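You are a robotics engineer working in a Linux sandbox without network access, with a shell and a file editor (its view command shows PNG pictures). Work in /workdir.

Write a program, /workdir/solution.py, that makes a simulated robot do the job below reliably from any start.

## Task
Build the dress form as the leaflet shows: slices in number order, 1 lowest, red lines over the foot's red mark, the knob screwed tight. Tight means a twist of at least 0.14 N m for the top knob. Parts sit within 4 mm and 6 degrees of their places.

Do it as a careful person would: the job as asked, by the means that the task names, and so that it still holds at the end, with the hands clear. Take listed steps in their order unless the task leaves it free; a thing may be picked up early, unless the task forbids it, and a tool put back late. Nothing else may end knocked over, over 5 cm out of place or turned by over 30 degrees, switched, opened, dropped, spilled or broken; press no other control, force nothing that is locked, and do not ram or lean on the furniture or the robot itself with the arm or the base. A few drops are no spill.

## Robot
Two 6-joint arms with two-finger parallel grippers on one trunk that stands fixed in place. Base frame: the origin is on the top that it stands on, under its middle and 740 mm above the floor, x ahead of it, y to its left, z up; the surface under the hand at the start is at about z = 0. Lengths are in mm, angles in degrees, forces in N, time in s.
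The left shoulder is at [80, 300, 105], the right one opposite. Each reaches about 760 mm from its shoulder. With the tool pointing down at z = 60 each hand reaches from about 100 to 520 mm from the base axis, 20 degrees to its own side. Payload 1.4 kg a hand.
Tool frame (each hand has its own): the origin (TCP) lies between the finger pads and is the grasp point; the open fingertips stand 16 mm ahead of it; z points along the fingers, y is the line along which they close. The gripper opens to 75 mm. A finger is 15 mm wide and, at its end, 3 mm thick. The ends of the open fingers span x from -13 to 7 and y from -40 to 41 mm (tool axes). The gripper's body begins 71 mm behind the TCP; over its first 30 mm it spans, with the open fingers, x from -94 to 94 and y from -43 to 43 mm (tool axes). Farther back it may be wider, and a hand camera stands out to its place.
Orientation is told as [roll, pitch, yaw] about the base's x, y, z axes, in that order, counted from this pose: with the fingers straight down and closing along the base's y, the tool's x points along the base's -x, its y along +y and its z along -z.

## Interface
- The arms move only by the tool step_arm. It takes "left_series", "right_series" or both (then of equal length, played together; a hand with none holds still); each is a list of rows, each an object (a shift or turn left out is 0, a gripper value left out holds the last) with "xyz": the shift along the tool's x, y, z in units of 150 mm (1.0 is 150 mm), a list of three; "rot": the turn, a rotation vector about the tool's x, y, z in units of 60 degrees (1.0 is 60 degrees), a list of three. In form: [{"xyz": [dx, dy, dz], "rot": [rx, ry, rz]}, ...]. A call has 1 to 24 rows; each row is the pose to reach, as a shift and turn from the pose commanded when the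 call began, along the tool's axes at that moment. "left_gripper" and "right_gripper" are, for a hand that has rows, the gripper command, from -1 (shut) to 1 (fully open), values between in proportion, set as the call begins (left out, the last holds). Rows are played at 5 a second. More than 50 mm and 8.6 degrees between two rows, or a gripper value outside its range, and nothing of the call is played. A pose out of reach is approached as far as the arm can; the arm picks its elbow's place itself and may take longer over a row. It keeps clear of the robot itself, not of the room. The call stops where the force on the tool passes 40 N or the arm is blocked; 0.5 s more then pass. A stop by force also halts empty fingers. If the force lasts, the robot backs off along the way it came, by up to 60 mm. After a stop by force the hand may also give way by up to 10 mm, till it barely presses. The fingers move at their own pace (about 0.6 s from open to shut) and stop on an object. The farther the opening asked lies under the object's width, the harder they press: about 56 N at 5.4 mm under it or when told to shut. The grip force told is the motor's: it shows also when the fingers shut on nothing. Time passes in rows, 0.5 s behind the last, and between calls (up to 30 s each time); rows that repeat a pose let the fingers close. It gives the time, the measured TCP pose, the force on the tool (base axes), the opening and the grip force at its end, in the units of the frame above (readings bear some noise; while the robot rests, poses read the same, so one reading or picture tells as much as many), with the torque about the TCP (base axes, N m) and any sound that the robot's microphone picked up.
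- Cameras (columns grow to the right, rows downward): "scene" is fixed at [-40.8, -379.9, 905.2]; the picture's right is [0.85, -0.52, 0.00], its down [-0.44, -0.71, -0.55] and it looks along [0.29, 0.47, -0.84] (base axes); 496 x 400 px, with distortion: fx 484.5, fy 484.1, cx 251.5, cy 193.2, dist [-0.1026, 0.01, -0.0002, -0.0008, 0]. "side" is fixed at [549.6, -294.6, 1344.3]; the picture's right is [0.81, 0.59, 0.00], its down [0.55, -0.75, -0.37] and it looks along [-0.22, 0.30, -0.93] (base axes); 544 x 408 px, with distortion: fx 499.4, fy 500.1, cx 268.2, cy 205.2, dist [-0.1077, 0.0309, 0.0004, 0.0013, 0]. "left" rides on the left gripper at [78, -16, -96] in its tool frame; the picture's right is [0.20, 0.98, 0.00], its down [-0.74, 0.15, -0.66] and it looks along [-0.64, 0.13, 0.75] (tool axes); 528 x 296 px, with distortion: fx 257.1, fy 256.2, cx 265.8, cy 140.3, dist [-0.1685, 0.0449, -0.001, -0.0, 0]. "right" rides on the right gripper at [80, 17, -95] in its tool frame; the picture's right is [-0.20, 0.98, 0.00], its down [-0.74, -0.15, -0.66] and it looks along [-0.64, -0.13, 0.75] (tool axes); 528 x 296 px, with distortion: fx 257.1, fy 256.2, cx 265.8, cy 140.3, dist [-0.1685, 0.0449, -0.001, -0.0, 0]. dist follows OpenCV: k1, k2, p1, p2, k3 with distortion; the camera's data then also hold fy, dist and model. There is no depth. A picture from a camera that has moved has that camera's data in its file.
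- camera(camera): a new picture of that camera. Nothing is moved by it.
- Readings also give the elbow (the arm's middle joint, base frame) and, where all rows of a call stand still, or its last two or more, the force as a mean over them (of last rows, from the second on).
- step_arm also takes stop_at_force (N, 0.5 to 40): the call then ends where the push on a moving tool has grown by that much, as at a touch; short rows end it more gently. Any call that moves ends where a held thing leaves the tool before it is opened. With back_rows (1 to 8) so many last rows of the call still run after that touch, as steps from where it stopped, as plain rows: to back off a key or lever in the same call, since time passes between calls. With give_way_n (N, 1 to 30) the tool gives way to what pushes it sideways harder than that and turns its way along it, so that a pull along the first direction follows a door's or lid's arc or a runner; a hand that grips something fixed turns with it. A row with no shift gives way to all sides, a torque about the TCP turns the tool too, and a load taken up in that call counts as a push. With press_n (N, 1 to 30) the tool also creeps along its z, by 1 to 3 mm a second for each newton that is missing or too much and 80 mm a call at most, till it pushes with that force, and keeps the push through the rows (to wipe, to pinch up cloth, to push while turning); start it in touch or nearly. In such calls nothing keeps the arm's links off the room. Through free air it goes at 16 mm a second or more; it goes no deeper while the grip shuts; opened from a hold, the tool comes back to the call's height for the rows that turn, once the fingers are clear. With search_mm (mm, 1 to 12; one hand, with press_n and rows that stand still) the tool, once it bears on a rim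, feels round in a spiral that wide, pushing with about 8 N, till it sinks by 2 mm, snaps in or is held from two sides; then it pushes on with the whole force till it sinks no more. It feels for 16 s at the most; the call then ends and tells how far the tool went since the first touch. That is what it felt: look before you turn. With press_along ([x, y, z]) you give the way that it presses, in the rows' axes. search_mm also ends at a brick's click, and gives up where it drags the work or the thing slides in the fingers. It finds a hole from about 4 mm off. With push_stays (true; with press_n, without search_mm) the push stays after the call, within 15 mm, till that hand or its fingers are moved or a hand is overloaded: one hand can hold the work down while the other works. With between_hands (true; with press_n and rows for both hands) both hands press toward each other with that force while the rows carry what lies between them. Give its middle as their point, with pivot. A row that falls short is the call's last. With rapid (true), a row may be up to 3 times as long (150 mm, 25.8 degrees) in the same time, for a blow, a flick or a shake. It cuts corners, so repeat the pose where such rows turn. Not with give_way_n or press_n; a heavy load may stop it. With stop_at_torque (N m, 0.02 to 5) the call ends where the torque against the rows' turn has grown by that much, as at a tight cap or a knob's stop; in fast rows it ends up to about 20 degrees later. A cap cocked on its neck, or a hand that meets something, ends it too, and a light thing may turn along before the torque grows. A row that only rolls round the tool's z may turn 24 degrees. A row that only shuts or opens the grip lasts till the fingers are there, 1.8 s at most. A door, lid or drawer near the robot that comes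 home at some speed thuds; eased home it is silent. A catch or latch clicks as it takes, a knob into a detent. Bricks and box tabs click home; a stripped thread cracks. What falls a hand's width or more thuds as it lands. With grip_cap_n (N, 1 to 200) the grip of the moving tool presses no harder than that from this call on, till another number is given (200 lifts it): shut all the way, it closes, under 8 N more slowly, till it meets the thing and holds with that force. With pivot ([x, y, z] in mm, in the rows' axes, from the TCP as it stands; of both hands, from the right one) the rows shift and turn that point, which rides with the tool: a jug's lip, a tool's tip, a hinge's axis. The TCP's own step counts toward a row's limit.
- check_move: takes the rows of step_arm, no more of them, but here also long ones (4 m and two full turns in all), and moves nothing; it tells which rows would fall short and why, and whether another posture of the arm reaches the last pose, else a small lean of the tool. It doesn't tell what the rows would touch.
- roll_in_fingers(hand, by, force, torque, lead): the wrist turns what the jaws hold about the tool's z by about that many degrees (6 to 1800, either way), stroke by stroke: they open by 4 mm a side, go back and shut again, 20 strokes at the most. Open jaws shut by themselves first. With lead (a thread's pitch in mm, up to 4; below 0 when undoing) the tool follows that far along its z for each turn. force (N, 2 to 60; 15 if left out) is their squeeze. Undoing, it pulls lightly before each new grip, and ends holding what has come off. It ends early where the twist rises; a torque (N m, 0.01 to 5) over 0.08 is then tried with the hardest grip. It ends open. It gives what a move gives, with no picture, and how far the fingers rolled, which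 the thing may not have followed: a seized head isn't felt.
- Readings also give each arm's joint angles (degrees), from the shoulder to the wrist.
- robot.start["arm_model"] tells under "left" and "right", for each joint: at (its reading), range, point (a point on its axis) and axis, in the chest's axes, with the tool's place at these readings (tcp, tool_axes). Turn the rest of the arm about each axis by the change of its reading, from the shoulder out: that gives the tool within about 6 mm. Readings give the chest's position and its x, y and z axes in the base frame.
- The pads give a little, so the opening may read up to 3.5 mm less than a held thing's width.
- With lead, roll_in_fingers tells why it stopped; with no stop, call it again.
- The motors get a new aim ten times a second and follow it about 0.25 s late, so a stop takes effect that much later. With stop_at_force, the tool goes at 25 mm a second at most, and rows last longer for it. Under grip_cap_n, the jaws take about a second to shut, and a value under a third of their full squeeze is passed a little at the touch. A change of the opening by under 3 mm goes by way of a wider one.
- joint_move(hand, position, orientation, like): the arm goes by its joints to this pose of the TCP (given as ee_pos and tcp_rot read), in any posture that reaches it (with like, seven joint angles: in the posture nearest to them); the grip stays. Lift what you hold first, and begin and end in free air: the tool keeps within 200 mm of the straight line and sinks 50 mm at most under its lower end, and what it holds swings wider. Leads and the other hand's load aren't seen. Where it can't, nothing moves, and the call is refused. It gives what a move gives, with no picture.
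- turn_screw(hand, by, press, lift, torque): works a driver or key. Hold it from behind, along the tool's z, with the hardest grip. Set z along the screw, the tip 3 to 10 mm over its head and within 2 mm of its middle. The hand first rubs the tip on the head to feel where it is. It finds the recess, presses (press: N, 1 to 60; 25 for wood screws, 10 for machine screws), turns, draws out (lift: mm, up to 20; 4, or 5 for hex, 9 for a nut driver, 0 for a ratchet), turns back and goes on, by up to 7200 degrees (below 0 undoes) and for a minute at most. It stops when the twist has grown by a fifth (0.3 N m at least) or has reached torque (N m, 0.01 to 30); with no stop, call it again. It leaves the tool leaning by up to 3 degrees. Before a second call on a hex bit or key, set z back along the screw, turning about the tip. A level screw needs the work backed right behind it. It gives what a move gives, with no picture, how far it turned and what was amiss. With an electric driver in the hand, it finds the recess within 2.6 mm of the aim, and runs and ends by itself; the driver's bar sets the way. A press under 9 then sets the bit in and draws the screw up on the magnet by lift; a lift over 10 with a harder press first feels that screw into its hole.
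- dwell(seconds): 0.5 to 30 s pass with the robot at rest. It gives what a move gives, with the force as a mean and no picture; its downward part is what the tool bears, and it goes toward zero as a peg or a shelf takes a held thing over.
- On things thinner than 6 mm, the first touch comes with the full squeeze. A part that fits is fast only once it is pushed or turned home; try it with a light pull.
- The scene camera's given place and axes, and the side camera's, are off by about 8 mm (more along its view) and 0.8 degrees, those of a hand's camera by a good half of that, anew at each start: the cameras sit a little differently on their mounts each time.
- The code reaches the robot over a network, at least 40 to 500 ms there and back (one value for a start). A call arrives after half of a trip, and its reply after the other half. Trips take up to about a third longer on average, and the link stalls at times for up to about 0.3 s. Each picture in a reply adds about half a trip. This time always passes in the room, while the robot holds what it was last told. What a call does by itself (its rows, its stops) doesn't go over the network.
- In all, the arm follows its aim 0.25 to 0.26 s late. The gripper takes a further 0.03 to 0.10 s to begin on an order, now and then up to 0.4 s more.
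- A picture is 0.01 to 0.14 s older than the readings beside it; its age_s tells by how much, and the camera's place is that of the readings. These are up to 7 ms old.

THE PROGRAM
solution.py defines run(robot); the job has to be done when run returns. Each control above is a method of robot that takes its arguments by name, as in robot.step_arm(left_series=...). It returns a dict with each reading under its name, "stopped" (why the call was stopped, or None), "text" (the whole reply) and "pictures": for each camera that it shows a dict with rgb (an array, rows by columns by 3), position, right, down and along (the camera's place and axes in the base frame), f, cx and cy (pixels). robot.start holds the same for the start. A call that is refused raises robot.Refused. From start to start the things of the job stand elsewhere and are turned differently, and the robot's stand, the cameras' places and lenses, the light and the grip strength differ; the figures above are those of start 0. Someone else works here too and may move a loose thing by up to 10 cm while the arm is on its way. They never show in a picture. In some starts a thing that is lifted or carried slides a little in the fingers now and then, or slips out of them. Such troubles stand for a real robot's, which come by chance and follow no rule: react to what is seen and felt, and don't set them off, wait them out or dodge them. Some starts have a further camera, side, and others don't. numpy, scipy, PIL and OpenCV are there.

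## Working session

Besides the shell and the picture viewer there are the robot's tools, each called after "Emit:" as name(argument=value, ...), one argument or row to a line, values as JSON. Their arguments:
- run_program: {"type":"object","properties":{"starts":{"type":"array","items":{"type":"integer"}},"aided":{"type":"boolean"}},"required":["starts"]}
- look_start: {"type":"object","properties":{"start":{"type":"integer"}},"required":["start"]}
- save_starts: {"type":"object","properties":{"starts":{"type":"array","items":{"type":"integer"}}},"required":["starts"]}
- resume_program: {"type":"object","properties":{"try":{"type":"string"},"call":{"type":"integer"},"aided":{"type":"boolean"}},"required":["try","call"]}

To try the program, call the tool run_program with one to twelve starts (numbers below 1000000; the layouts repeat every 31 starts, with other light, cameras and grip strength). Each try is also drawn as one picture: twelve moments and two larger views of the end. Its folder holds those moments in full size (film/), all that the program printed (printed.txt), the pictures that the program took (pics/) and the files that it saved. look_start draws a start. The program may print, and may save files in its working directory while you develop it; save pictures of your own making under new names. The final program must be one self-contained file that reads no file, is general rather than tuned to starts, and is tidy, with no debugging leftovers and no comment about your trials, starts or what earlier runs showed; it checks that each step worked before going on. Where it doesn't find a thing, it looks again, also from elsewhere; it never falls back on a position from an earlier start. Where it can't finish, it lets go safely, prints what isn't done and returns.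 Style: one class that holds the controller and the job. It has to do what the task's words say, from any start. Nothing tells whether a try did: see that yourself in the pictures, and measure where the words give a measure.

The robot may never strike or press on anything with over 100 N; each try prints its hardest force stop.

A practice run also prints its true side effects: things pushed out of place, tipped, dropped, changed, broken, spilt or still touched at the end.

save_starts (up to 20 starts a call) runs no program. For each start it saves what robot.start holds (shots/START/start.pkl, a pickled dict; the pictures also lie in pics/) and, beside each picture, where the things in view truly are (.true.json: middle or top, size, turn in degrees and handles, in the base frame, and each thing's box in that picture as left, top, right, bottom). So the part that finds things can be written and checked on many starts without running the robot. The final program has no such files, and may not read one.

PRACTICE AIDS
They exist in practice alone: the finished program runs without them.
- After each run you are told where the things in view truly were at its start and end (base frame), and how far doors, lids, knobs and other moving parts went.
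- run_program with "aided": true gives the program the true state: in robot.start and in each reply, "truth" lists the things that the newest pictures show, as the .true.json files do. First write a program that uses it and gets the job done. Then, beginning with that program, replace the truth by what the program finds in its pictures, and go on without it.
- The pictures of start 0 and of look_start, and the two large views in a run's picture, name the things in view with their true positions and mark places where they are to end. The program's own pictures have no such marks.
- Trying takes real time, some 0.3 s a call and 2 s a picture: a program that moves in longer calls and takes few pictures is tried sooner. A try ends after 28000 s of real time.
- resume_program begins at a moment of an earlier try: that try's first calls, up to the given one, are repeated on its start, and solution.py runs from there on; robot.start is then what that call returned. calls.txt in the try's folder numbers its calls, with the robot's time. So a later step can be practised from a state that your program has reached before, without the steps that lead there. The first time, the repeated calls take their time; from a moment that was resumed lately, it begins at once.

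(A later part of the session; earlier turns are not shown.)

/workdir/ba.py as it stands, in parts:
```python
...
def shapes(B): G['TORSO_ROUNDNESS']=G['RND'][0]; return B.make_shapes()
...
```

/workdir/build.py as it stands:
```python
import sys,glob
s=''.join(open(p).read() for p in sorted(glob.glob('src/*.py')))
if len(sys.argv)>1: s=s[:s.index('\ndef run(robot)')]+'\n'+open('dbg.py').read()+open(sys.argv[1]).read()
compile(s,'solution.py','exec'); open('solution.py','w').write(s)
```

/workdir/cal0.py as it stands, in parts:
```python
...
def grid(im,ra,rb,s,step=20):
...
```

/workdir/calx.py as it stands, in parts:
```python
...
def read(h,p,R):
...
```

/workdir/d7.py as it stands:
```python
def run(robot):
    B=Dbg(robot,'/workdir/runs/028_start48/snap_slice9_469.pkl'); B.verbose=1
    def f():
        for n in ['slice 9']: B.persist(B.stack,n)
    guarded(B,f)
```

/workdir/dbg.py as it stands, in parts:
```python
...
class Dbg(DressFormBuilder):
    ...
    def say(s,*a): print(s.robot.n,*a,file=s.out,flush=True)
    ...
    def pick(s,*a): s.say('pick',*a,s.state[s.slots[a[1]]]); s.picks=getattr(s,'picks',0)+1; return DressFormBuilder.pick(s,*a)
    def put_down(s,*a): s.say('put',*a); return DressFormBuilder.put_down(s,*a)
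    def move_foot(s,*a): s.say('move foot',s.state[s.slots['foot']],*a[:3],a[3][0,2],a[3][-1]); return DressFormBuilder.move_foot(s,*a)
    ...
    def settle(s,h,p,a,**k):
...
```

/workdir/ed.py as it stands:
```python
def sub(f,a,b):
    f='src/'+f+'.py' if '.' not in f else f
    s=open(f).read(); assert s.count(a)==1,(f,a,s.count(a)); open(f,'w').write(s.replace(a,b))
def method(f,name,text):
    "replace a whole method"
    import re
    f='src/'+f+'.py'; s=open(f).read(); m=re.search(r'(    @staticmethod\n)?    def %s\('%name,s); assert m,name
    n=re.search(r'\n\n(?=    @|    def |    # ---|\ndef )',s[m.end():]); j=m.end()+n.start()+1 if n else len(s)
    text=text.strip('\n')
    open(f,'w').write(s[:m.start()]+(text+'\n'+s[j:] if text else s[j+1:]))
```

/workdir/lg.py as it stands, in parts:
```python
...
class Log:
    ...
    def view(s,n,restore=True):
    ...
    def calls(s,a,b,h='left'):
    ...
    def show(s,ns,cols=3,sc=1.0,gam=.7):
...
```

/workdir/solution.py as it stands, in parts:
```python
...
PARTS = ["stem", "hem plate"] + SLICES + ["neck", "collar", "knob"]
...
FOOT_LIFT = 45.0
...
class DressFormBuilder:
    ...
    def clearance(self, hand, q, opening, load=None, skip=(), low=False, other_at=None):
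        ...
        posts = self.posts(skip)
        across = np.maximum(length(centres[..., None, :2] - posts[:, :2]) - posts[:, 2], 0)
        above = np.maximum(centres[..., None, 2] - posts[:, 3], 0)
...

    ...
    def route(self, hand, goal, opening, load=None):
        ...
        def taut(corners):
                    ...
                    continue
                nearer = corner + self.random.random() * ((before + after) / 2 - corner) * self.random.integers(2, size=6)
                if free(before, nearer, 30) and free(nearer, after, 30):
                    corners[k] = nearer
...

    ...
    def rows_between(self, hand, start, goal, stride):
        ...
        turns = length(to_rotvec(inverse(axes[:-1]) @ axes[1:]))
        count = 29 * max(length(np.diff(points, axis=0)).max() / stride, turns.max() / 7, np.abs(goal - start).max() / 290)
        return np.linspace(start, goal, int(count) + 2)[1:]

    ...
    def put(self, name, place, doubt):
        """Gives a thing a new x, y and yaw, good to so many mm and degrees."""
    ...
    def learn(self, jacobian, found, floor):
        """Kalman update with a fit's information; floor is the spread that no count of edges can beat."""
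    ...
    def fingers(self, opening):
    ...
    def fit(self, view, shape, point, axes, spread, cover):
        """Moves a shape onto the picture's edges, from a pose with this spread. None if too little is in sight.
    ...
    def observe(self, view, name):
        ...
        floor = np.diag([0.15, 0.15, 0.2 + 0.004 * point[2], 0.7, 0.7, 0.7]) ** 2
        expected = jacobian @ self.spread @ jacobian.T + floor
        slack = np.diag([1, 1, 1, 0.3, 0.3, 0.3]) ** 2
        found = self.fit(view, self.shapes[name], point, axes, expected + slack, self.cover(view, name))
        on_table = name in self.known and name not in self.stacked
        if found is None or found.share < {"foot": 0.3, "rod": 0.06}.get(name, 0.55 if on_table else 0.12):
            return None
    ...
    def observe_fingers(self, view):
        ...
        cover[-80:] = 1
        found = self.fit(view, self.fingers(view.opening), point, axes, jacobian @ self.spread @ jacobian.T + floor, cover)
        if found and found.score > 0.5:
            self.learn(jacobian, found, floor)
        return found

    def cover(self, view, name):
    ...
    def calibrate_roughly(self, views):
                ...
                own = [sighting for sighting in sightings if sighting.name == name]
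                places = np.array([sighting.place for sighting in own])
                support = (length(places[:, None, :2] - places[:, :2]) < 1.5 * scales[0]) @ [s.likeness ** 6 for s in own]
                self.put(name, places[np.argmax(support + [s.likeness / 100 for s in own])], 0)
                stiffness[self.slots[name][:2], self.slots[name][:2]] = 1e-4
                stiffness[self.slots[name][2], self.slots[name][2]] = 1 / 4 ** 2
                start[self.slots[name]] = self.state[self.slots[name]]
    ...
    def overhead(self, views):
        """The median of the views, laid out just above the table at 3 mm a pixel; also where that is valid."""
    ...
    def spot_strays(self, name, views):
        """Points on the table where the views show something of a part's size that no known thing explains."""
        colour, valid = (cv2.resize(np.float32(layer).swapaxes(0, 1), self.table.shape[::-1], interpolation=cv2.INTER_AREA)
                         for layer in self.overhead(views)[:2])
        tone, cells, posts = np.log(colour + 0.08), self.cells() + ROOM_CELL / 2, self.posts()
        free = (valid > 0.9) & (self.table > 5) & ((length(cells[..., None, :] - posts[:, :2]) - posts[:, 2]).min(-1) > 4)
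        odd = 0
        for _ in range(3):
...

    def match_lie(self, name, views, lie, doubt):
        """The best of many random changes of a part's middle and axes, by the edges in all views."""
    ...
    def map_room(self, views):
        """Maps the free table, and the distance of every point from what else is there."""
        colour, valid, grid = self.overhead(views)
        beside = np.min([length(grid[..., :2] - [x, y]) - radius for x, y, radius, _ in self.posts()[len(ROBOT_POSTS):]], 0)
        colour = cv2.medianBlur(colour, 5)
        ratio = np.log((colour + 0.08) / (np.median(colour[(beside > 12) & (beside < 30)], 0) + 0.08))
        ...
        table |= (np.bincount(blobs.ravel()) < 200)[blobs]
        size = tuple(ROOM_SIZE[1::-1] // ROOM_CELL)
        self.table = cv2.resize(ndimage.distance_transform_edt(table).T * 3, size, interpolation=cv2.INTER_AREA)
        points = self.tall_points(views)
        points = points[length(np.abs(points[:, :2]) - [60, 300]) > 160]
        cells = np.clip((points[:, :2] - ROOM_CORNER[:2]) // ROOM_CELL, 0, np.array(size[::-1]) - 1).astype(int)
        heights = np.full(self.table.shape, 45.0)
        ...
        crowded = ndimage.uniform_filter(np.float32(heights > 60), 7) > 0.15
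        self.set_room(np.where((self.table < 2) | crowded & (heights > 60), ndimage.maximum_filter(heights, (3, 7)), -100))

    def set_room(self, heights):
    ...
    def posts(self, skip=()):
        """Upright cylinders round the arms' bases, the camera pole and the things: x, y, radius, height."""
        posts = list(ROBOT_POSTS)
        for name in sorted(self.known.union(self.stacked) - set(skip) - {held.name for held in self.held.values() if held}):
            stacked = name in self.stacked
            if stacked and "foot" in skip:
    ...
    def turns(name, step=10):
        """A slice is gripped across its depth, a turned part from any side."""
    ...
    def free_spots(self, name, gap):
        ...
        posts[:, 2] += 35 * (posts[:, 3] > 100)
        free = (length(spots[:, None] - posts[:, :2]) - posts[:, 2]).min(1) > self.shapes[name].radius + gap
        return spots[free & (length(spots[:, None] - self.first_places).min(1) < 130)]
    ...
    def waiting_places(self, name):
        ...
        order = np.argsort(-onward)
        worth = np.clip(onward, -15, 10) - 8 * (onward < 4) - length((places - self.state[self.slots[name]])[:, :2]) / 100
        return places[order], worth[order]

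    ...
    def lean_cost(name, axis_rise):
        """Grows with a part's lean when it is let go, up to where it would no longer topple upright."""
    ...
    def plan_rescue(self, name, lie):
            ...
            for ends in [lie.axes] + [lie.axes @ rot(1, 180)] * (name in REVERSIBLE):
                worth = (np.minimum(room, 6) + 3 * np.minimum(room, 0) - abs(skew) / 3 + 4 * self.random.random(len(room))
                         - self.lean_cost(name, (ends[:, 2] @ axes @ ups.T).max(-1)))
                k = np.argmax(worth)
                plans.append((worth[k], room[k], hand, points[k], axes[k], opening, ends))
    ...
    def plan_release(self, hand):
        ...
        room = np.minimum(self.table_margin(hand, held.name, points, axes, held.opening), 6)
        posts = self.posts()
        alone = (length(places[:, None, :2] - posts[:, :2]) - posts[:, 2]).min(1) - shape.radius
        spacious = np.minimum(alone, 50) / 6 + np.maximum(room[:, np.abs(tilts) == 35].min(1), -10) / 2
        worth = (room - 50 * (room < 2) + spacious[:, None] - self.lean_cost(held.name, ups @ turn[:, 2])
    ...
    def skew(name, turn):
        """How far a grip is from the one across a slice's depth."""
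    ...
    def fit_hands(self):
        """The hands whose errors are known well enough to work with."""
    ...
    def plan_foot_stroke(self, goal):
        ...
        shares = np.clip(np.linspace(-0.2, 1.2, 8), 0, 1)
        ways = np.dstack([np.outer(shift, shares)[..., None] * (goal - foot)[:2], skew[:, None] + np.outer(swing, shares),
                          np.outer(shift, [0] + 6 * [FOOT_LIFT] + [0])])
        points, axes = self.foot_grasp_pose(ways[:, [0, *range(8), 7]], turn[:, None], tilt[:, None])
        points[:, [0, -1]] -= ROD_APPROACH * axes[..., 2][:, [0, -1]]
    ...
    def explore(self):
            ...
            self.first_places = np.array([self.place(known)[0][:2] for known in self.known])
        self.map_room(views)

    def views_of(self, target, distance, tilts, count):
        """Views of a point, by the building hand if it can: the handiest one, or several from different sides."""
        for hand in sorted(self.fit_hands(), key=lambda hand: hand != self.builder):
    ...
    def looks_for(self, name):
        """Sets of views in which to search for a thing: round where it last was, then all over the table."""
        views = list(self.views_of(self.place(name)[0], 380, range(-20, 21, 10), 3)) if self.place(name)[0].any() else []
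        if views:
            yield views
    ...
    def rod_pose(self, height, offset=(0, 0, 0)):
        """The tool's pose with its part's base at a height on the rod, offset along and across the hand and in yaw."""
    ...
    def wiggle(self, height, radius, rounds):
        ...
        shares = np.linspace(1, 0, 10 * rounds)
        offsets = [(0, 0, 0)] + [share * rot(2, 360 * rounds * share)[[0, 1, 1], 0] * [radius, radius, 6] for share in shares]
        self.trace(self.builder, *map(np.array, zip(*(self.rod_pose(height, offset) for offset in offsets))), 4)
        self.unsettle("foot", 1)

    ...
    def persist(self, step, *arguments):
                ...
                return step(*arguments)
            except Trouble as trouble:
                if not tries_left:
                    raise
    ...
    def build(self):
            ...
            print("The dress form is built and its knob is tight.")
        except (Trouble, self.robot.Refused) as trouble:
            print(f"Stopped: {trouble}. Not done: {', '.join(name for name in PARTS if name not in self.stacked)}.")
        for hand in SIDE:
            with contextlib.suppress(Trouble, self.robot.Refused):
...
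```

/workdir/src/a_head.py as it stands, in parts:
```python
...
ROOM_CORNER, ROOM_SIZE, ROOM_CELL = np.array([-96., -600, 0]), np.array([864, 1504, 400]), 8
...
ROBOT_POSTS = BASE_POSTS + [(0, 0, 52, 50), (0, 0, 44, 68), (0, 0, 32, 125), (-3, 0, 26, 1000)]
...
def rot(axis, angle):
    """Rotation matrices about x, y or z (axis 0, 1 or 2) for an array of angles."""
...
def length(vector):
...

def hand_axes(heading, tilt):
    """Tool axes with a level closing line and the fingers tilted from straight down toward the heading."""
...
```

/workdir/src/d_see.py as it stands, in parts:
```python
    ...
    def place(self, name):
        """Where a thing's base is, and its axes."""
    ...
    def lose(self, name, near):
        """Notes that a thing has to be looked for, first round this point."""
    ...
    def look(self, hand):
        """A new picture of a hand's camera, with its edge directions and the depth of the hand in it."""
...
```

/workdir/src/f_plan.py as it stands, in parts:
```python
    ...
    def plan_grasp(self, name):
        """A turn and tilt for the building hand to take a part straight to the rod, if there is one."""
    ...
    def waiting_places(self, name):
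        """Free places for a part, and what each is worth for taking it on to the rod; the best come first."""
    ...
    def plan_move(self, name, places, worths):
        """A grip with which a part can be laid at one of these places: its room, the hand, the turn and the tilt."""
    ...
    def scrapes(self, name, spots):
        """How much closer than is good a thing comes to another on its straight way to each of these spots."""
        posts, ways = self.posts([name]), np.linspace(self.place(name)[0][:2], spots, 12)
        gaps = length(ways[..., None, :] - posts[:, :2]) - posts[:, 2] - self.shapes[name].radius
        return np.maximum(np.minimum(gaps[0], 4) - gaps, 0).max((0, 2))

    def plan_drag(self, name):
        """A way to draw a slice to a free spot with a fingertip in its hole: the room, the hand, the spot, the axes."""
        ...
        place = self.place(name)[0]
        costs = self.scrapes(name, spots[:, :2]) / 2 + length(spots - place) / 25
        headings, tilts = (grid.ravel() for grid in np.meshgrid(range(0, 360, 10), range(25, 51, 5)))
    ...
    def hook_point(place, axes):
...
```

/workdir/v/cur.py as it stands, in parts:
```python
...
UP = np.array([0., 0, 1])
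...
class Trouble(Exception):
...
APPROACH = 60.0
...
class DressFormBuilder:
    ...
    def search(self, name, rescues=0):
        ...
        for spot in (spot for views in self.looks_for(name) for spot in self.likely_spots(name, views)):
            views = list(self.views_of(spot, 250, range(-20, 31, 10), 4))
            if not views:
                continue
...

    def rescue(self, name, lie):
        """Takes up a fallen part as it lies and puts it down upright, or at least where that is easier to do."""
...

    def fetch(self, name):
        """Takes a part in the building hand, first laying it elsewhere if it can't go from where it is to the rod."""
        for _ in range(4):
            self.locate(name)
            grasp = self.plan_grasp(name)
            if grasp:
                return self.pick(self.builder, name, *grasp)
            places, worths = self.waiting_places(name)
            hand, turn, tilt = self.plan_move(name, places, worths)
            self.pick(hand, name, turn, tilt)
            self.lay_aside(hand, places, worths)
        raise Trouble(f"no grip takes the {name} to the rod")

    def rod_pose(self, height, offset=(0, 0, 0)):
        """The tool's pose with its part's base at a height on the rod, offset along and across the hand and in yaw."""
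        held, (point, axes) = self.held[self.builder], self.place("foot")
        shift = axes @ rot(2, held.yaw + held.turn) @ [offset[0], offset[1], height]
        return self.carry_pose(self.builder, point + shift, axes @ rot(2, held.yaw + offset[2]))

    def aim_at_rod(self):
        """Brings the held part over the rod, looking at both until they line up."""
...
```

```bash
cd /workdir; cat > /tmp/e4.py <<'EOF'
from ed import *
sub('g_job','''    def rescue(self, name, lie):''','''    def drag(self, hand, name, spot, axes):
        """Draws a slice out of a corner where the fingers can't get round it, with their tips in its hole."""
        def hook(height):
            return self.hook_point(self.place(name)[0] + height * UP, axes)

        self.use(hand)
        self.travel(hand, self.joints_for(hand, hook(8) - APPROACH * axes[:, 2], axes), ROD_OPENING)
        self.confirm(self.look(hand), name)
        self.slide(hand, hook(8) - 20 * axes[:, 2], axes)
        self.confirm(self.look(hand), name)
        self.grip(hand, 0)
        self.slide(hand, hook(4), axes)
        self.settle(hand, hook(4), axes, within=1.0)
        self.slide(hand, hook(-8), axes, stride=4)
        self.known.discard(name)
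        way = np.linspace(0, spot - self.place(name)[0], 6)
        self.trace(hand, hook(-4) + way, axes, 10)
        self.lose(name, spot)
        self.rise(hand, self.pose(hand)[0][2] + APPROACH)

    def rescue(self, name, lie):''')
method('g_job','fetch','''
    def fetch(self, name):
        """Takes a part in the building hand, first moving it elsewhere if it can't go from where it is to the rod."""
        for _ in range(5):
            self.locate(name)
            grasp = self.plan_grasp(name)
            if grasp:
                return self.pick(self.builder, name, *grasp)
            places, worths = self.waiting_places(name)
            room, hand, turn, tilt = self.plan_move(name, places, worths)
            drag_room, drag_hand, *stroke = self.plan_drag(name) if room < 1 and name in SLICES else (-np.inf, None)
            if max(room, drag_room) < -16:
                raise Trouble(f"no hand can get at the {name}")
            if drag_room > room + 2:
                self.drag(drag_hand, name, *stroke)
            else:
                self.pick(hand, name, turn, tilt)
                self.lay_aside(hand, places, worths)
        raise Trouble(f"no grip takes the {name} to the rod")
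''')
sub('g_job','''            views = list(self.views_of(spot, 250, range(-20, 31, 10), 4))
''','''            views = (list(self.views_of(spot, 250, range(-20, 31, 10), 4))
                     or list(self.views_of(spot, 350, range(-40, 61, 10), 4)))
''')
sub('dbg.py','    def put_down(s,*a)','''    def drag(s,*a): s.say('drag',*a[:3],s.state[s.slots[a[1]]]); print('  drag',a[1]); return DressFormBuilder.drag(s,*a)
    def put_down(s,*a)''')
EOF
python3 /tmp/e4.py; grep -n "def lose" -A8 src/d_see.py; python3 build.py d7.py
```

```text
39:    def lose(self, name, near):
40-        """Notes that a thing has to be looked for, first round this point."""
41-        self.state[self.slots[name][:2]] = near[:2]
42-        self.known.discard(name)
43-
44-    def unsettle(self, name, doubt):
45-        """Allows for a thing having shifted and turned by about so many mm and degrees."""
46-        self.spread[self.slots[name], self.slots[name]] += np.square(doubt)
47-
```

Emit:
resume_program(
  try="028_start48",
  call=469,
  aided=true,
)

```text
start 48: the program ran to its end; ended at 937 s after 64 calls; force stops 0; side effects: none; picture: runs/033_start48/film.png
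truly, at the start (base frame, mm): dress form foot middle [354.0, 53.0, 125.0], turned -84.0 degrees; turned stem middle [470.0, 193.0, 16.0], turned 32.0 degrees; hem plate middle [438.0, 279.0, 5.0], turned 157.0 degrees; number one slice middle [243.0, -72.0, 9.0], turned 88.0 degrees; number two slice middle [347.0, 288.0, 9.0], turned 71.0 degrees; number three slice middle [133.0, 108.0, 9.0], turned 161.0 degrees; number four slice middle [238.0, 178.0, 9.0], turned 177.0 degrees; number five slice middle [120.0, -52.0, 9.0], turned -80.0 degrees; number six slice middle [420.0, -156.0, 9.0], turned 69.0 degrees; number seven slice middle [198.0, -215.0, 9.0], turned -167.0 degrees; number eight slice middle [364.0, 159.0, 9.0], turned 172.0 degrees; number nine slice middle [146.0, 265.0, 9.0], turned -87.0 degrees; pale neck middle [338.0, -143.0, 9.0], turned -22.0 degrees; brass collar middle [511.0, -227.0, 5.0], turned 177.0 degrees; top knob middle [221.0, 42.0, 14.0], turned 117.0 degrees; peg rail middle [330.0, -326.0, 22.0], turned 0.0 degrees
truly, at the end (base frame, mm): dress form foot middle [358.0, 53.0, 125.0], turned -57.0 degrees; number one slice middle [359.0, 53.0, 69.0], turned -56.0 degrees; number two slice middle [359.0, 53.0, 86.0], turned -57.0 degrees; number three slice middle [359.0, 53.0, 103.0], turned -56.0 degrees; number four slice middle [358.0, 53.0, 120.0], turned -56.0 degrees; number five slice middle [357.0, 52.0, 137.0], turned -56.0 degrees; number six slice middle [355.0, 50.0, 154.0], turned -56.0 degrees; number seven slice middle [356.0, 51.0, 171.0], turned -55.0 degrees; number eight slice middle [357.0, 51.0, 188.0], turned -54.0 degrees; number nine slice middle [359.0, 53.0, 205.0], turned -54.0 degrees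; pale neck middle [338.0, -143.0, 9.0], turned -22.0 degrees; brass collar middle [511.0, -227.0, 5.0], turned 177.0 degrees; top knob middle [221.0, 42.0, 14.0], turned 117.0 degrees; leaflet middle [629.0, 68.0, 133.0], turned -89.0 degrees; reel stand base middle [310.0, -640.0, 9.0], turned -90.0 degrees; stepped cheek middle [305.0, -815.0, 84.0], turned -90.0 degrees
  drag slice 9
picks/blocks  sl9:2/0 calls 533 t 937.0 twists []
```

```bash
cd /workdir; cat runs/033_start48/detail.txt | cut -c1-170 | head -60; python3 - <<'EOF'
from lg import *
L=Log('033_start48'); L.calls(470,486,'right'); ns=sorted(L.L); print(ns[:14]); L.show(ns[:6])
EOF
```

```text
469 ===== slice 9
469 drag right slice 9 [196. 212.   0.] [139.7 263.4 273.4]
473    see slice 9 sc 0.67 ag 0.71 su 1.1 sh 0.86 [-0.3 -0.5  0.7 -0.4 -0.5  0.5] 
475    see slice 9 sc 0.59 ag 0.66 su 1.7 sh 0.99 [ 1.2  0.5 -0.  -0.4  0.2  0.3] 
478    settle 1 1.0
487 find slice 9 True [188.4 222.1 276.7] None
498 find slice 9 True [190.  223.3 276.9] None
498 pick left slice 9 0 20.0 [190.  223.3 276.9]
500    see slice 9 sc 0.70 ag 0.81 su 1.2 sh 0.93 [ 0.2  0.4 -0.7  0.2 -0.2 -0.4] 
502    see slice 9 sc 0.70 ag 0.80 su 1.8 sh 1.00 [ 0.4  0.4 -1.2  0.5 -0.1  0.2] 
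504    settle 1 0.5
507    load sc 0.71 ag 0.82 moved [ 0.7  0.4 -0.7] [ 1.4  0.6 -0.9] tilt 2.1 true 2 w 40.8
507 put left [204.  180.   15.1]
509    load sc 0.67 ag 0.80 moved [ 0.1  0.  -0. ] [-0.   0.1  0.1] tilt 0.1 true 0 w 40.8
514    see slice 9 sc 0.65 ag 0.69 su 0.4 sh 0.96 [ 0.2  0.1  0.5 -0.3  0.2 -0.2] 
514 pick left slice 9 0 35.0 [204.1 180.   15.3]
516    see slice 9 sc 0.66 ag 0.67 su 1.1 sh 0.99 [0.1 0.5 1.  0.1 0.2 0.1] 
518    see slice 9 sc 0.68 ag 0.76 su 1.0 sh 0.99 [-0.4 -0.3 -1.1  0.4 -0.1 -0. ] 
519    settle 0 0.7
522    load sc 0.66 ag 0.76 moved [0.2 0.3 0.1] [-0.1  0.3 -1. ] tilt 0.5 true 0 w 40.4
524    load sc 0.67 ag 0.69 moved [0.  0.1 0. ] [0.  0.  0.2] tilt 0.1 true 0 w 40.4
524    see foot None
524    see slice 7 None
524    see slice 8 sc 0.78 ag 0.89 su 2.2 sh 0.17 [-0.3 -1.3  0.4  0.6  0.6 -0.5] 
524    see rod sc 0.52 ag 0.46 su 2.0 sh 0.15 [ 0.7  0.4 -0.5  0.2 -0.8 -0.3] 
527    settle 2 0.4
528    lower 238 (0, 0, 0) True [ 0.  -0.3 -0.8]
529    lower 223 (0, 0, 0) True [1.2 0.6 1.7]
530    lower 198 (0, 0, 0) True [1.3 0.2 2. ]
533    see foot None
533    see slice 8 None
533    see slice 9 sc 0.69 ag 0.72 su 1.1 sh 0.73 [-0.2 -0.1 -1.   0.6 -0.1 -0.3] 
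533    see rod sc 0.62 ag 0.61 su 6.0 sh 0.21 [-0.3  2.2  0.3  0.1 -0.6  0.5] BAD
470 step_ {} t 816.2 [241.8, -616.8, 351.6] [-0.5, -55.1, -59.4] F [-0.3, 0.2, -0.5] w 72.0 
471 step_ {'gripper': 0.28} t 825.1 [305.8, 118.3, 260.0] [13.0, -60.0, 79.2] F [-3.8, -2.3, -2.1] w 48.0 
472 step_ {'gripper': 0.28} t 827.1 [168.0, 209.2, 75.8] [7.4, -48.4, 111.3] F [0.0, -0.2, 1.2] w 48.0 
473 cam
474 step_ {} t 828.9 [159.1, 236.8, 52.9] [6.9, -48.7, 111.9] F [-0.3, -2.2, -0.6] w 48.0 
475 cam
476 step_ {'gripper': -1.0, 'grip_cap_n': 200} t 831.0 [159.5, 238.4, 52.8] [6.7, -49.0, 111.7] F [-1.1, 0.0, 0.4] w 0.0 
477 step_ {} t 832.2 [150.3, 250.5, 35.5] [6.8, -49.0, 111.7] F [-0.8, -0.7, -0.4] w 0.0 
478 step_ {} t 833.2 [150.3, 251.0, 35.8] [6.4, -48.8, 112.0] F [0.0, -2.2, -0.3] w 0.0 
479 step_ {} t 834.8 [150.4, 254.9, 29.9] [5.4, -49.7, 112.9] F [0.0, -1.7, 1.8] w 0.0 
480 step_ {} t 837.4 [204.0, 208.3, 29.4] [5.2, -50.9, 113.7] F [0.5, 2.0, 1.9] w 0.0 
481 step_ {} t 839.2 [200.5, 205.8, 81.9] [6.2, -50.6, 113.2] F [0.3, -0.3, -1.1] w 0.0 
482 step_ {} t 842.0 [158.1, 130.0, 117.0] [1.1, -17.7, 60.6] F [-0.9, -3.9, -2.9] w 0.0 
483 cam
484 step_ {} t 843.4 [182.6, 120.0, 117.6] [1.9, -17.5, 80.2] F [0.6, 1.1, -0.1] w 0.0 
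485 cam
486 step_ {} t 844.8 [210.8, 118.8, 121.8] [2.5, -18.3, 100.1] F [-2.8, -5.5, -1.9] w 0.0 
[473, 475, 483, 485, 487, 492, 494, 496, 498, 500, 502, 507, 509, 514]
```

```bash
cd /workdir; rm -rf v/src_033; cp -r src v/src_033; cat src/d_see.py; python3 build.py; awk 'length>120{print FILENAME": "FNR": "length}' src/*.py
```

```text
    # ---------------------------------------------------------------- the filter

    def start_filter(self):
        """The state holds both arms' errors, then x, y and yaw of each thing."""
        count = len(ARM_ERRORS)
        self.slots = {hand: np.arange(count) + count * k for k, hand in enumerate(SIDE)}
        self.slots.update({name: np.arange(3) + 2 * count + 3 * k for k, name in enumerate(THINGS)})
        self.state = np.zeros(2 * count + 3 * len(THINGS))
        self.spread = np.eye(len(self.state))
        self.mount, self.posture = {}, {}
        for hand in SIDE:
            point, axes = self.read_pose(hand)
            place, turn = self.given_pose(self.reading["pictures"][hand])
            self.mount[hand] = (place - point) @ axes, axes.T @ turn
            self.posture[hand] = self.joints(hand)
            # The readings are about right near the rest pose, so the base's shift offsets the joints' there.
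            q = self.nominal_joints(hand, np.array([400, 300 * SIDE[hand], 120]), FINGERS_DOWN)
            mix = np.diag(ARM_ERRORS)
            mix[12:15, :6] = (self.chain(hand, q)[0] - self.chain(hand, q + np.diag(ARM_ERRORS[:6]))[0]).T
            self.spread[np.ix_(self.slots[hand], self.slots[hand])] = mix @ mix.T

    def errors(self, hand):
        return self.state[self.slots[hand]]

    def place(self, name):
        """Where a thing's base is, and its axes."""
        x, y, yaw = self.state[self.slots[name]]
        return np.array([x, y, 0]), rot(2, yaw)

    def put(self, name, place, doubt):
        """Gives a thing a new x, y and yaw, good to so many mm and degrees."""
        slots = self.slots[name]
        self.state[slots] = place
        self.spread[slots] = self.spread[:, slots] = 0
        self.spread[slots, slots] = np.square(doubt)
        self.known.add(name)

    def lose(self, name, near):
        """Notes that a thing has to be looked for, first round this point."""
        self.state[self.slots[name][:2]] = near[:2]
        self.known.discard(name)

    def unsettle(self, name, doubt):
        """Allows for a thing having shifted and turned by about so many mm and degrees."""
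        self.spread[self.slots[name], self.slots[name]] += np.square(doubt)

    def fade(self, hand, q):
        """Forgets the errors that held only near the arm's last posture."""
        slots = self.slots[hand][-6:]
        kept = np.exp(-length(q - self.posture[hand]) / 40)
        self.posture[hand] = q
        self.state[slots] *= kept
        self.spread[slots] *= kept
        self.spread[:, slots] *= kept
        self.spread[slots, slots] += (1 - kept ** 2) * ARM_ERRORS[-6:] ** 2

    def camera_mount(self, hand, errors=None):
        errors = self.errors(hand) if errors is None else errors
        place, turn = self.mount[hand]
        return place + errors[..., 6:9], from_rotvec(errors[..., 9:12]) @ turn

    def camera_pose(self, view, errors=None):
        point, axes = self.true_chain(view.hand, view.q, errors, view.way)[:2]
        place, turn = self.camera_mount(view.hand, errors)
        return point + apply(axes, place), axes @ turn

    def relative(self, view, name):
        """Pose of a thing or of the tool in the camera's frame, and how it changes with the state."""
        on_foot = name in ["tool", "rod"] + self.stacked
        slots = np.r_[self.slots[view.hand], self.slots["foot" if on_foot else name]]
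        states = self.state[slots] + 1e-3 * np.eye(len(slots) + 1, len(slots), -1)
        if name == "tool":
            camera, turn = self.camera_mount(view.hand, states[:, :-3])
            points, axes = apply(inverse(turn), -camera), inverse(turn)
        else:
            height = ROD_TOP if name == "rod" else self.seat(name) if on_foot else 0
            camera, turn = self.camera_pose(view, states[:, :-3])
            points = apply(inverse(turn), states[:, -3:] * [1, 1, 0] + height * UP - camera)
            axes = inverse(turn) @ rot(2, states[:, -1])
        jacobian = np.zeros((6, len(self.state)))
        jacobian[:, slots] = 1e3 * np.c_[points[1:] - points[0], to_rotvec(axes[1:] @ axes[0].T)].T
        return points[0], axes[0], jacobian

    def learn(self, jacobian, found, floor):
        """Kalman update with a fit's information; floor is the spread that no count of edges can beat."""
        shared = self.spread @ jacobian.T
        gain = shared @ np.linalg.inv(np.eye(6) + found.information @ (jacobian @ shared + floor))
        self.state += gain @ found.pull
        self.spread -= gain @ found.information @ shared.T
        self.spread = (self.spread + self.spread.T) / 2

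    # ---------------------------------------------------------------- pictures

    @staticmethod
    def given_pose(picture):
        turn = Rotation.from_matrix(np.array([picture["right"], picture["down"], picture["along"]]).T)
        return np.array(picture["position"], float), turn.as_matrix()

    @staticmethod
    def project(view, points):
        """Pixels of points in the camera's frame; those far out of sight land far outside the picture."""
        lens = view.picture
        k1, k2, p1, p2, k3 = lens["dist"]
        x, y = np.moveaxis(np.clip(points[..., :2] / np.maximum(points[..., 2:], 1), -2, 2), -1, 0)
        r = x * x + y * y
        bend = 1 + np.minimum(r, 2.2) * (k1 + np.minimum(r, 2.2) * (k2 + r * k3))
        return np.stack([lens["f"] * (x * bend + 2 * p1 * x * y + p2 * (r + 2 * x * x)) + lens["cx"],
                         lens["fy"] * (y * bend + p1 * (r + 2 * y * y) + 2 * p2 * x * y) + lens["cy"]], -1)

    @staticmethod
    def sample(image, pixels, outside=0):
        grid = pixels.reshape(-1, pixels.shape[-2], 2).astype(np.float32)
        values = cv2.remap(image, grid, None, cv2.INTER_LINEAR, borderValue=(outside,) * 4)
        return values.reshape(pixels.shape[:-1] + image.shape[2:])

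    def look(self, hand):
        """A new picture of a hand's camera, with its edge directions and the depth of the hand in it."""
        picture = self.robot.camera(camera=hand)["pictures"][hand]
        place, turn = self.given_pose(picture)
        axes = turn @ self.mount[hand][1].T
        view = SimpleNamespace(hand=hand, picture=picture, way=self.way[hand].copy(), opening=self.opening(hand),
                               q=self.nominal_joints(hand, place - axes @ self.mount[hand][0], axes),
                               light=picture["rgb"].astype(np.float32) / 255)
        tone = cv2.GaussianBlur(np.log(view.light + 0.08), (0, 0), 0.7)
        dy, dx = np.gradient(tone, axis=(0, 1))
        power = (dx * dx + dy * dy).mean(-1) + 0.018 ** 2
        view.directions = np.dstack([(dx * dx - dy * dy).mean(-1) / power, 2 * (dx * dy).mean(-1) / power,
                                     dx.mean(-1) / np.sqrt(power), dy.mean(-1) / np.sqrt(power)])
        view.hand_depth = np.full(power.shape, 1e4, np.float32)
        view.hand_depth[-62:, 85:450] = 1
        point, axes, _ = self.relative(view, "tool")
        self.draw(view, view.hand_depth, self.fingers(view.opening), point, axes)
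        view.finger_depth, held = view.hand_depth.copy(), self.held[hand]
        if held:
            self.draw(view, view.hand_depth, self.shapes[held.name], held.point, held.axes)
        return view

    def fingers(self, opening):
        return self.joined([(self.shapes["finger", side], [0, side * opening / 2, 0]) for side in (1, -1)])

    @staticmethod
    def joined(pieces):
        """One shape out of shapes and their shifts."""
        ends = np.array([1, 1, 0, 0])[:, None]
        return SimpleNamespace(faces=np.concatenate([shape.faces + shift for shape, shift in pieces]),
                               normals=np.concatenate([shape.normals for shape, _ in pieces]),
                               edges=np.concatenate([shape.edges + ends * shift for shape, shift in pieces]),
                               kinds=np.concatenate([shape.kinds for shape, _ in pieces]))

    def draw(self, view, depth, shape, point, axes):
        """Enters a shape, posed in the camera's frame, in a depth map."""
        faces = point + shape.faces @ axes.T
        faces = faces[((shape.normals @ axes.T * faces[:, 0]).sum(-1) < 0) & (faces[..., 2].min(1) > 15)]
        far = faces[..., 2].max(1)
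        corners = np.round(8 * self.project(view, faces)).astype(np.int32)
        layer = np.full_like(depth, 1e4)
        for face in np.argsort(-far):
            cv2.fillConvexPoly(layer, corners[face], float(far[face]), cv2.LINE_8, 3)
        return np.minimum(depth, layer, out=depth)

    def visible_edges(self, view, shape, point, axes, cover):
        """The edges in sight: pixel, direction across, weight, whether dark on that side, motion with the pose."""
        edges = shape.edges @ axes.T
        facing = (edges[:, 2:] * (point + edges[:, :1])).sum(-1) < 0
        shown = (facing[:, 0] != facing[:, 1]) | (facing[:, 0] & (shape.kinds > 0))
        ends, marked = point + edges[shown, :2], shape.kinds[shown] == 2
        middle = ends.mean(1)
        pixels = self.project(view, middle)
        run = np.diff(self.project(view, ends), axis=1)[:, 0]
        own = cv2.dilate(self.draw(view, np.full_like(cover, 1e4), shape, point, axes), np.ones((3, 3)))
        depth = np.minimum(own, cv2.erode(cover, np.ones((5, 5)), borderValue=0))
        column, row = np.clip(np.round(pixels), 0, np.array(depth.shape[::-1]) - 1).astype(int).T
        seen = (depth[row, column] > middle[:, 2] - 1) & (middle[:, 2] > 30)
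        steps = np.concatenate([np.broadcast_to(np.eye(3), (len(middle), 3, 3)),
                                np.radians(np.cross(np.eye(3), (middle - point)[:, None]))], 1)
        motion = (self.project(view, middle[:, None] + 0.01 * steps) - pixels[:, None]) / 0.01
        weight = np.minimum(length(run) / 3, 1.5)
        return SimpleNamespace(pixels=pixels[seen], across=unit(run[seen, ::-1] * [1, -1]), weight=weight[seen],
                               marked=marked[seen], motion=motion[seen], share=weight[seen].sum() / (weight.sum() + 1))

    def agreement(self, view, edges, changes):
        """How well the picture's edges follow these after each change of pose, from about 0 to 1."""
        x, y = edges.across.T
        wanted = np.where(edges.marked, [0 * x, 0 * x, -x, -y], [x * x - y * y, 2 * x * y, 0 * x, 0 * x]) * edges.weight
        found = self.sample(view.directions, edges.pixels + np.tensordot(changes, edges.motion, (1, 1)))
        return found.reshape(len(changes), -1) @ wanted.T.ravel().astype(np.float32) / edges.weight.sum()

    def edge_offsets(self, view, edges, change, reach):
        """For each edge, how far across it the picture has one, and how clear that is."""
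        steps = np.arange(-8, 8.1, 0.5)
        expected = (change @ edges.motion)
        lines = (edges.pixels + expected)[:, None] + steps[:, None] * edges.across[:, None]
        along = (edges.across[:, ::-1] * [1, -1])[:, None]
        light = sum(self.sample(view.light, lines + k * along) for k in (-1, 0, 1)) / 3
        slope = ndimage.gaussian_filter1d(light, 1.2, axis=1, order=1) * 2
        size = length(slope)
        contrast = size / (length(light) + 0.15)
        peak = (size >= np.roll(size, 1, 1)) & (size > np.roll(size, -1, 1)) & (np.abs(steps) < 7)
        peak &= ~edges.marked[:, None] | (slope.sum(-1) < 0)
        clear = peak * contrast ** 2 / (contrast ** 2 + 0.025 ** 2)
        best = np.clip(np.argmax(clear * np.exp(-(steps / reach) ** 2 / 2), 1), 1, len(steps) - 2)
        rows = np.arange(len(best))
        before, top, after = (size[rows, best + k] for k in (-1, 0, 1))
        fine = np.clip((after - before) / (2 * (2 * top - before - after) + 1e-9), -0.5, 0.5)
        return steps[best] + fine / 2 + (expected * edges.across).sum(-1), clear[rows, best]

    def fit(self, view, shape, point, axes, spread, cover):
        """Moves a shape onto the picture's edges, from a pose with this spread. None if too little is in sight.

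        The result has the pose, a score, and the picture's information and pull on a change of the given pose.
        """
        def edges_at(change):
            return self.visible_edges(view, shape, point + change[:3], from_rotvec(change[3:]) @ axes, cover)

        edges = edges_at(np.zeros(6))
        if edges.weight.sum() < 8:
            return None
        spread = spread + 1e-4 * np.eye(6)
        root, stiffness = np.linalg.cholesky(spread), np.linalg.inv(spread)
        tries = np.zeros((1, 6))
        for scale in (1.3, 0.4, 0.15):
            tries = np.vstack([tries, (tries[:, None] + scale * self.random.normal(size=(1, 500 // len(tries), 6)))
                              .reshape(-1, 6)])
            tries = tries[np.argsort(0.004 * (tries ** 2).sum(-1) - self.agreement(view, edges, tries @ root.T))[:8]]
        change = root @ tries[0]
        for reach in (2.0, 1.3, 1.0):
            edges = edges_at(change)
            if edges.weight.sum() < 8:
                return None
            lever = apply(edges.motion, edges.across)
            offsets, clear = self.edge_offsets(view, edges, np.zeros(6), reach)
            offsets += lever @ change
            for _ in range(4):
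                match = clear / (1 + ((offsets - lever @ change) / (0.6 * reach)) ** 2)
                weight = edges.weight * match / 0.6 ** 2
                information, pull = lever.T * weight @ lever, lever.T @ (weight * offsets)
                change = np.linalg.solve(information + stiffness, pull)
        return SimpleNamespace(point=point + change[:3], axes=from_rotvec(change[3:]) @ axes, change=change,
                               information=information, pull=pull, share=edges.share, edges=edges,
                               score=np.average(match, weights=edges.weight),
                               agreement=self.agreement(view, edges, np.zeros((1, 6)))[0])
src/c_arm.py: 166: 122
src/c_arm.py: 225: 123
src/e_find.py: 33: 123
src/e_find.py: 99: 122
src/e_find.py: 210: 123
src/e_find.py: 213: 122
src/e_find.py: 310: 124
src/e_find.py: 328: 123
src/e_find.py: 337: 124
src/f_plan.py: 82: 122
src/f_plan.py: 149: 122
src/f_plan.py: 209: 122
src/g_job.py: 48: 121
src/g_job.py: 380: 126
```

```bash
cd /workdir; cat > /tmp/e5.py <<'EOF'
from ed import *
sub('c_arm','''                nearer = corner + self.random.random() * ((before + after) / 2 - corner) * self.random.integers(2, size=6)
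''','''                shares = self.random.random() * self.random.integers(2, size=6)
                nearer = corner + shares * ((before + after) / 2 - corner)
''')
sub('c_arm','''        count = 29 * max(length(np.diff(points, axis=0)).max() / stride, turns.max() / 7, np.abs(goal - start).max() / 290)
''','''        shifts = length(np.diff(points, axis=0))
        count = max(29 * shifts.max() / stride, 29 * turns.max() / 7, np.abs(goal - start).max() / 10)
''')
sub('e_find','''        found = self.fit(view, self.fingers(view.opening), point, axes, jacobian @ self.spread @ jacobian.T + floor, cover)
        if found and found.score > 0.5:
            self.learn(jacobian, found, floor)
        return found
''','''        expected = jacobian @ self.spread @ jacobian.T + floor
        found = self.fit(view, self.fingers(view.opening), point, axes, expected, cover)
        if found and found.score > 0.5:
            self.learn(jacobian, found, floor)
''')
sub('e_find','''                places = np.array([sighting.place for sighting in own])
                support = (length(places[:, None, :2] - places[:, :2]) < 1.5 * scales[0]) @ [s.likeness ** 6 for s in own]
                self.put(name, places[np.argmax(support + [s.likeness / 100 for s in own])], 0)
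''','''                places = np.array([sighting.place for sighting in own])
                likeness = np.array([sighting.likeness for sighting in own])
                support = (length(places[:, None, :2] - places[:, :2]) < 1.5 * scales[0]) @ likeness ** 6
                self.put(name, places[np.argmax(support + likeness / 100)], 0)
''')
sub('e_find','''        colour, valid = (cv2.resize(np.float32(layer).swapaxes(0, 1), self.table.shape[::-1], interpolation=cv2.INTER_AREA)
                         for layer in self.overhead(views)[:2])
        tone, cells, posts = np.log(colour + 0.08), self.cells() + ROOM_CELL / 2, self.posts()
        free = (valid > 0.9) & (self.table > 5) & ((length(cells[..., None, :] - posts[:, :2]) - posts[:, 2]).min(-1) > 4)
''','''        colour, valid = map(self.to_cells, self.overhead(views)[:2])
        tone, cells = np.log(colour + 0.08), self.cells() + ROOM_CELL / 2
        free = (valid > 0.9) & (self.table > 5) & (post_gaps(cells, self.posts()).min(-1) > 4)
''')
sub('e_find','''    def match_lie(''','''    @staticmethod
    def to_cells(image):
        """A view from above, averaged over the room's cells."""
        size = tuple(ROOM_SIZE[1::-1] // ROOM_CELL)
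        return cv2.resize(np.float32(image).swapaxes(0, 1), size, interpolation=cv2.INTER_AREA)

    def match_lie(''')
sub('e_find','''        beside = np.min([length(grid[..., :2] - [x, y]) - radius for x, y, radius, _ in self.posts()[len(ROBOT_POSTS):]], 0)
''','''        beside = post_gaps(grid, self.posts()[len(ROBOT_POSTS):]).min(-1)
''')
sub('e_find','''        size = tuple(ROOM_SIZE[1::-1] // ROOM_CELL)
        self.table = cv2.resize(ndimage.distance_transform_edt(table).T * 3, size, interpolation=cv2.INTER_AREA)
''','''        self.table = self.to_cells(3 * ndimage.distance_transform_edt(table))
''')
sub('e_find','np.array(size[::-1]) - 1)','np.array(self.table.shape) - 1)')
sub('e_find','''        self.set_room(np.where((self.table < 2) | crowded & (heights > 60), ndimage.maximum_filter(heights, (3, 7)), -100))
''','''        taken = (self.table < 2) | crowded & (heights > 60)
        self.set_room(np.where(taken, ndimage.maximum_filter(heights, (3, 7)), -100))
''')
sub('e_find','''        posts = list(ROBOT_POSTS)
        for name in sorted(self.known.union(self.stacked) - set(skip) - {held.name for held in self.held.values() if held}):
''','''        posts, in_hand = list(ROBOT_POSTS), {held.name for held in self.held.values() if held}
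        for name in sorted(self.known.union(self.stacked) - set(skip) - in_hand):
''')
sub('a_head','''def hand_axes(heading, tilt):''','''def post_gaps(points, posts):
    """The level distance of each point from each upright cylinder."""
    return length(points[..., None, :2] - posts[:, :2]) - posts[:, 2]


def hand_axes(heading, tilt):''')
sub('c_arm','np.maximum(length(centres[..., None, :2] - posts[:, :2]) - posts[:, 2], 0)','np.maximum(post_gaps(centres, posts), 0)')
sub('f_plan','(length(spots[:, None] - posts[:, :2]) - posts[:, 2]).min(1) >','post_gaps(spots, posts).min(1) >')
sub('f_plan','''        posts, ways = self.posts([name]), np.linspace(self.place(name)[0][:2], spots, 12)
        gaps = length(ways[..., None, :] - posts[:, :2]) - posts[:, 2] - self.shapes[name].radius
''','''        ways = np.linspace(self.place(name)[0][:2], spots[:, :2], 12)
        gaps = post_gaps(ways, self.posts([name])) - self.shapes[name].radius
''')
sub('f_plan','self.scrapes(name, spots[:, :2])','self.scrapes(name, spots)')
sub('f_plan','''        posts = self.posts()
        alone = (length(places[:, None, :2] - posts[:, :2]) - posts[:, 2]).min(1) - shape.radius
''','''        alone = post_gaps(places, self.posts()).min(1) - shape.radius
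''')
sub('f_plan','''        worth = np.clip(onward, -15, 10) - 8 * (onward < 4) - length((places - self.state[self.slots[name]])[:, :2]) / 100
''','''        worth = np.clip(onward, -15, 10) - 8 * (onward < 4) - length(places[:, :2] - self.place(name)[0][:2]) / 100
''')
sub('f_plan','''                worth = (np.minimum(room, 6) + 3 * np.minimum(room, 0) - abs(skew) / 3 + 4 * self.random.random(len(room))
                         - self.lean_cost(name, (ends[:, 2] @ axes @ ups.T).max(-1)))
''','''                worth = (np.minimum(room, 6) + 3 * np.minimum(room, 0) + 4 * self.random.random(len(room))
                         - abs(skew) / 3 - self.lean_cost(name, (ends[:, 2] @ axes @ ups.T).max(-1)))
''')
sub('f_plan','''        ways = np.dstack([np.outer(shift, shares)[..., None] * (goal - foot)[:2], skew[:, None] + np.outer(swing, shares),
                          np.outer(shift, [0] + 6 * [FOOT_LIFT] + [0])])
''','''        ways = np.dstack([np.outer(shift, shares)[..., None] * (goal - foot)[:2],
                          skew[:, None] + np.outer(swing, shares), np.outer(shift, [0] + 6 * [FOOT_LIFT] + [0])])
''')
sub('g_job','''        views = list(self.views_of(self.place(name)[0], 380, range(-20, 21, 10), 3)) if self.place(name)[0].any() else []
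''','''        last = self.place(name)[0]
        views = list(self.views_of(last, 380, range(-20, 21, 10), 3)) if last.any() else []
''')
sub('g_job','''        offsets = [(0, 0, 0)] + [share * rot(2, 360 * rounds * share)[[0, 1, 1], 0] * [radius, radius, 6] for share in shares]
        self.trace(self.builder, *map(np.array, zip(*(self.rod_pose(height, offset) for offset in offsets))), 4)
''','''        offsets = shares[:, None] * rot(2, 360 * rounds * shares)[:, [0, 1, 1], 0] * [radius, radius, 6]
        poses = [self.rod_pose(height, offset) for offset in [(0, 0, 0), *offsets]]
        self.trace(self.builder, *map(np.array, zip(*poses)), 4)
''')
sub('g_job','''        self.map_room(views)
''','''        self.map_room(views)
        if not self.fit_hands():
            raise Trouble("the arms' errors could not be learnt")
''')
sub('g_job','''            except Trouble as trouble:
                if not tries_left:''','''            except (Trouble, self.robot.Refused) as trouble:
                if not tries_left:''')
sub('g_job','''            print(f"Stopped: {trouble}. Not done: {', '.join(name for name in PARTS if name not in self.stacked)}.")
''','''            undone = [name for name in PARTS if name not in self.stacked] + ["tightening the knob"]
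            print(f"Stopped: {trouble}. Not done: {', '.join(undone)}.")
''')
sub('d_see','expected = (change @ edges.motion)','expected = change @ edges.motion')
EOF
python3 /tmp/e5.py; python3 - <<'EOF'
import re
s=open('/workdir/src/a_head.py').read().rstrip('\n')+'\n'; open('/workdir/src/a_head.py','w').write(s)
EOF
python3 build.py; awk 'length>120{print FILENAME": "FNR": "length}' src/*.py; python3 -m pyflakes solution.py 2>&1 | head; python3 - <<'EOF'
import re
s=open('/workdir/solution.py').read()
for n in set(re.findall(r'^([A-Z_]+)\b',s,re.M))|set(re.findall(r'def (\w+)',s)):
    if len(re.findall(r'\b%s\b'%n,s))<2: print('unused',n)
for n in set(re.findall(r'\b(\w+)=',s))|set(re.findall(r'\.(\w+) = ',s)):
    if len(re.findall(r'\b%s\b'%n,s))<2: print('once',n)
EOF
sed -n 108,125p solution.py; grep -n "edges=edges\|\.edges\b\|\.change\|\.surprise\|edge_offsets\|busyness\|joined" solution.py | cut -c1-150
```

```text
python3.13: No module named pyflakes
unused __init__
once borderMode
once flags
once orientation
once return_length
once reverse
once grip_cap_n
once interpolation
    return np.degrees(np.arctan2(vector[..., 1], vector[..., 0]))


def post_gaps(points, posts):
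    """The level distance of each point from each upright cylinder."""
    return length(points[..., None, :2] - posts[:, :2]) - posts[:, 2]


def hand_axes(heading, tilt):
    """Tool axes with a level closing line and the fingers tilted from straight down toward the heading."""
    return rot(2, heading) @ rot(1, -np.asarray(tilt)) @ FINGERS_DOWN


SLICES = [f"slice {number}" for number in range(1, 10)]
PARTS = ["stem", "hem plate"] + SLICES + ["neck", "collar", "knob"]
THINGS = ["foot"] + PARTS
TAPERED = SLICES[7:]                                # their sides slope, so the pads can ride up on them
REVERSIBLE = ["stem", "hem plate", "neck", "collar"]  # both their ends are alike
276:            shapes[name].kinds[length(shapes[name].edges[:, 0, :2]) < 3] = 0
281:        heights = shapes["rod"].edges[:, :2, 2] + ROD_TOP
774:        return self.joined([(self.shapes["finger", side], [0, side * opening / 2, 0]) for side in (1, -1)])
777:    def joined(pieces):
782:                               edges=np.concatenate([shape.edges + ends * shift for shape, shift in pieces]),
798:        edges = shape.edges @ axes.T
823:    def edge_offsets(self, view, edges, change, reach):
866:            offsets, clear = self.edge_offsets(view, edges, np.zeros(6), reach)
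874:                               information=information, pull=pull, share=edges.share, edges=edges,
897:        found.surprise = np.sqrt(change @ np.linalg.solve(expected, change))
898:        found.good = found.score > 0.4 and found.agreement > 0.4 and found.surprise < 6
1003:    def busyness(colour):
1195:        table = ((self.busyness(colour) < 0.6) & valid & (np.abs(ratio.mean(-1) + 0.2) < 0.47)
```

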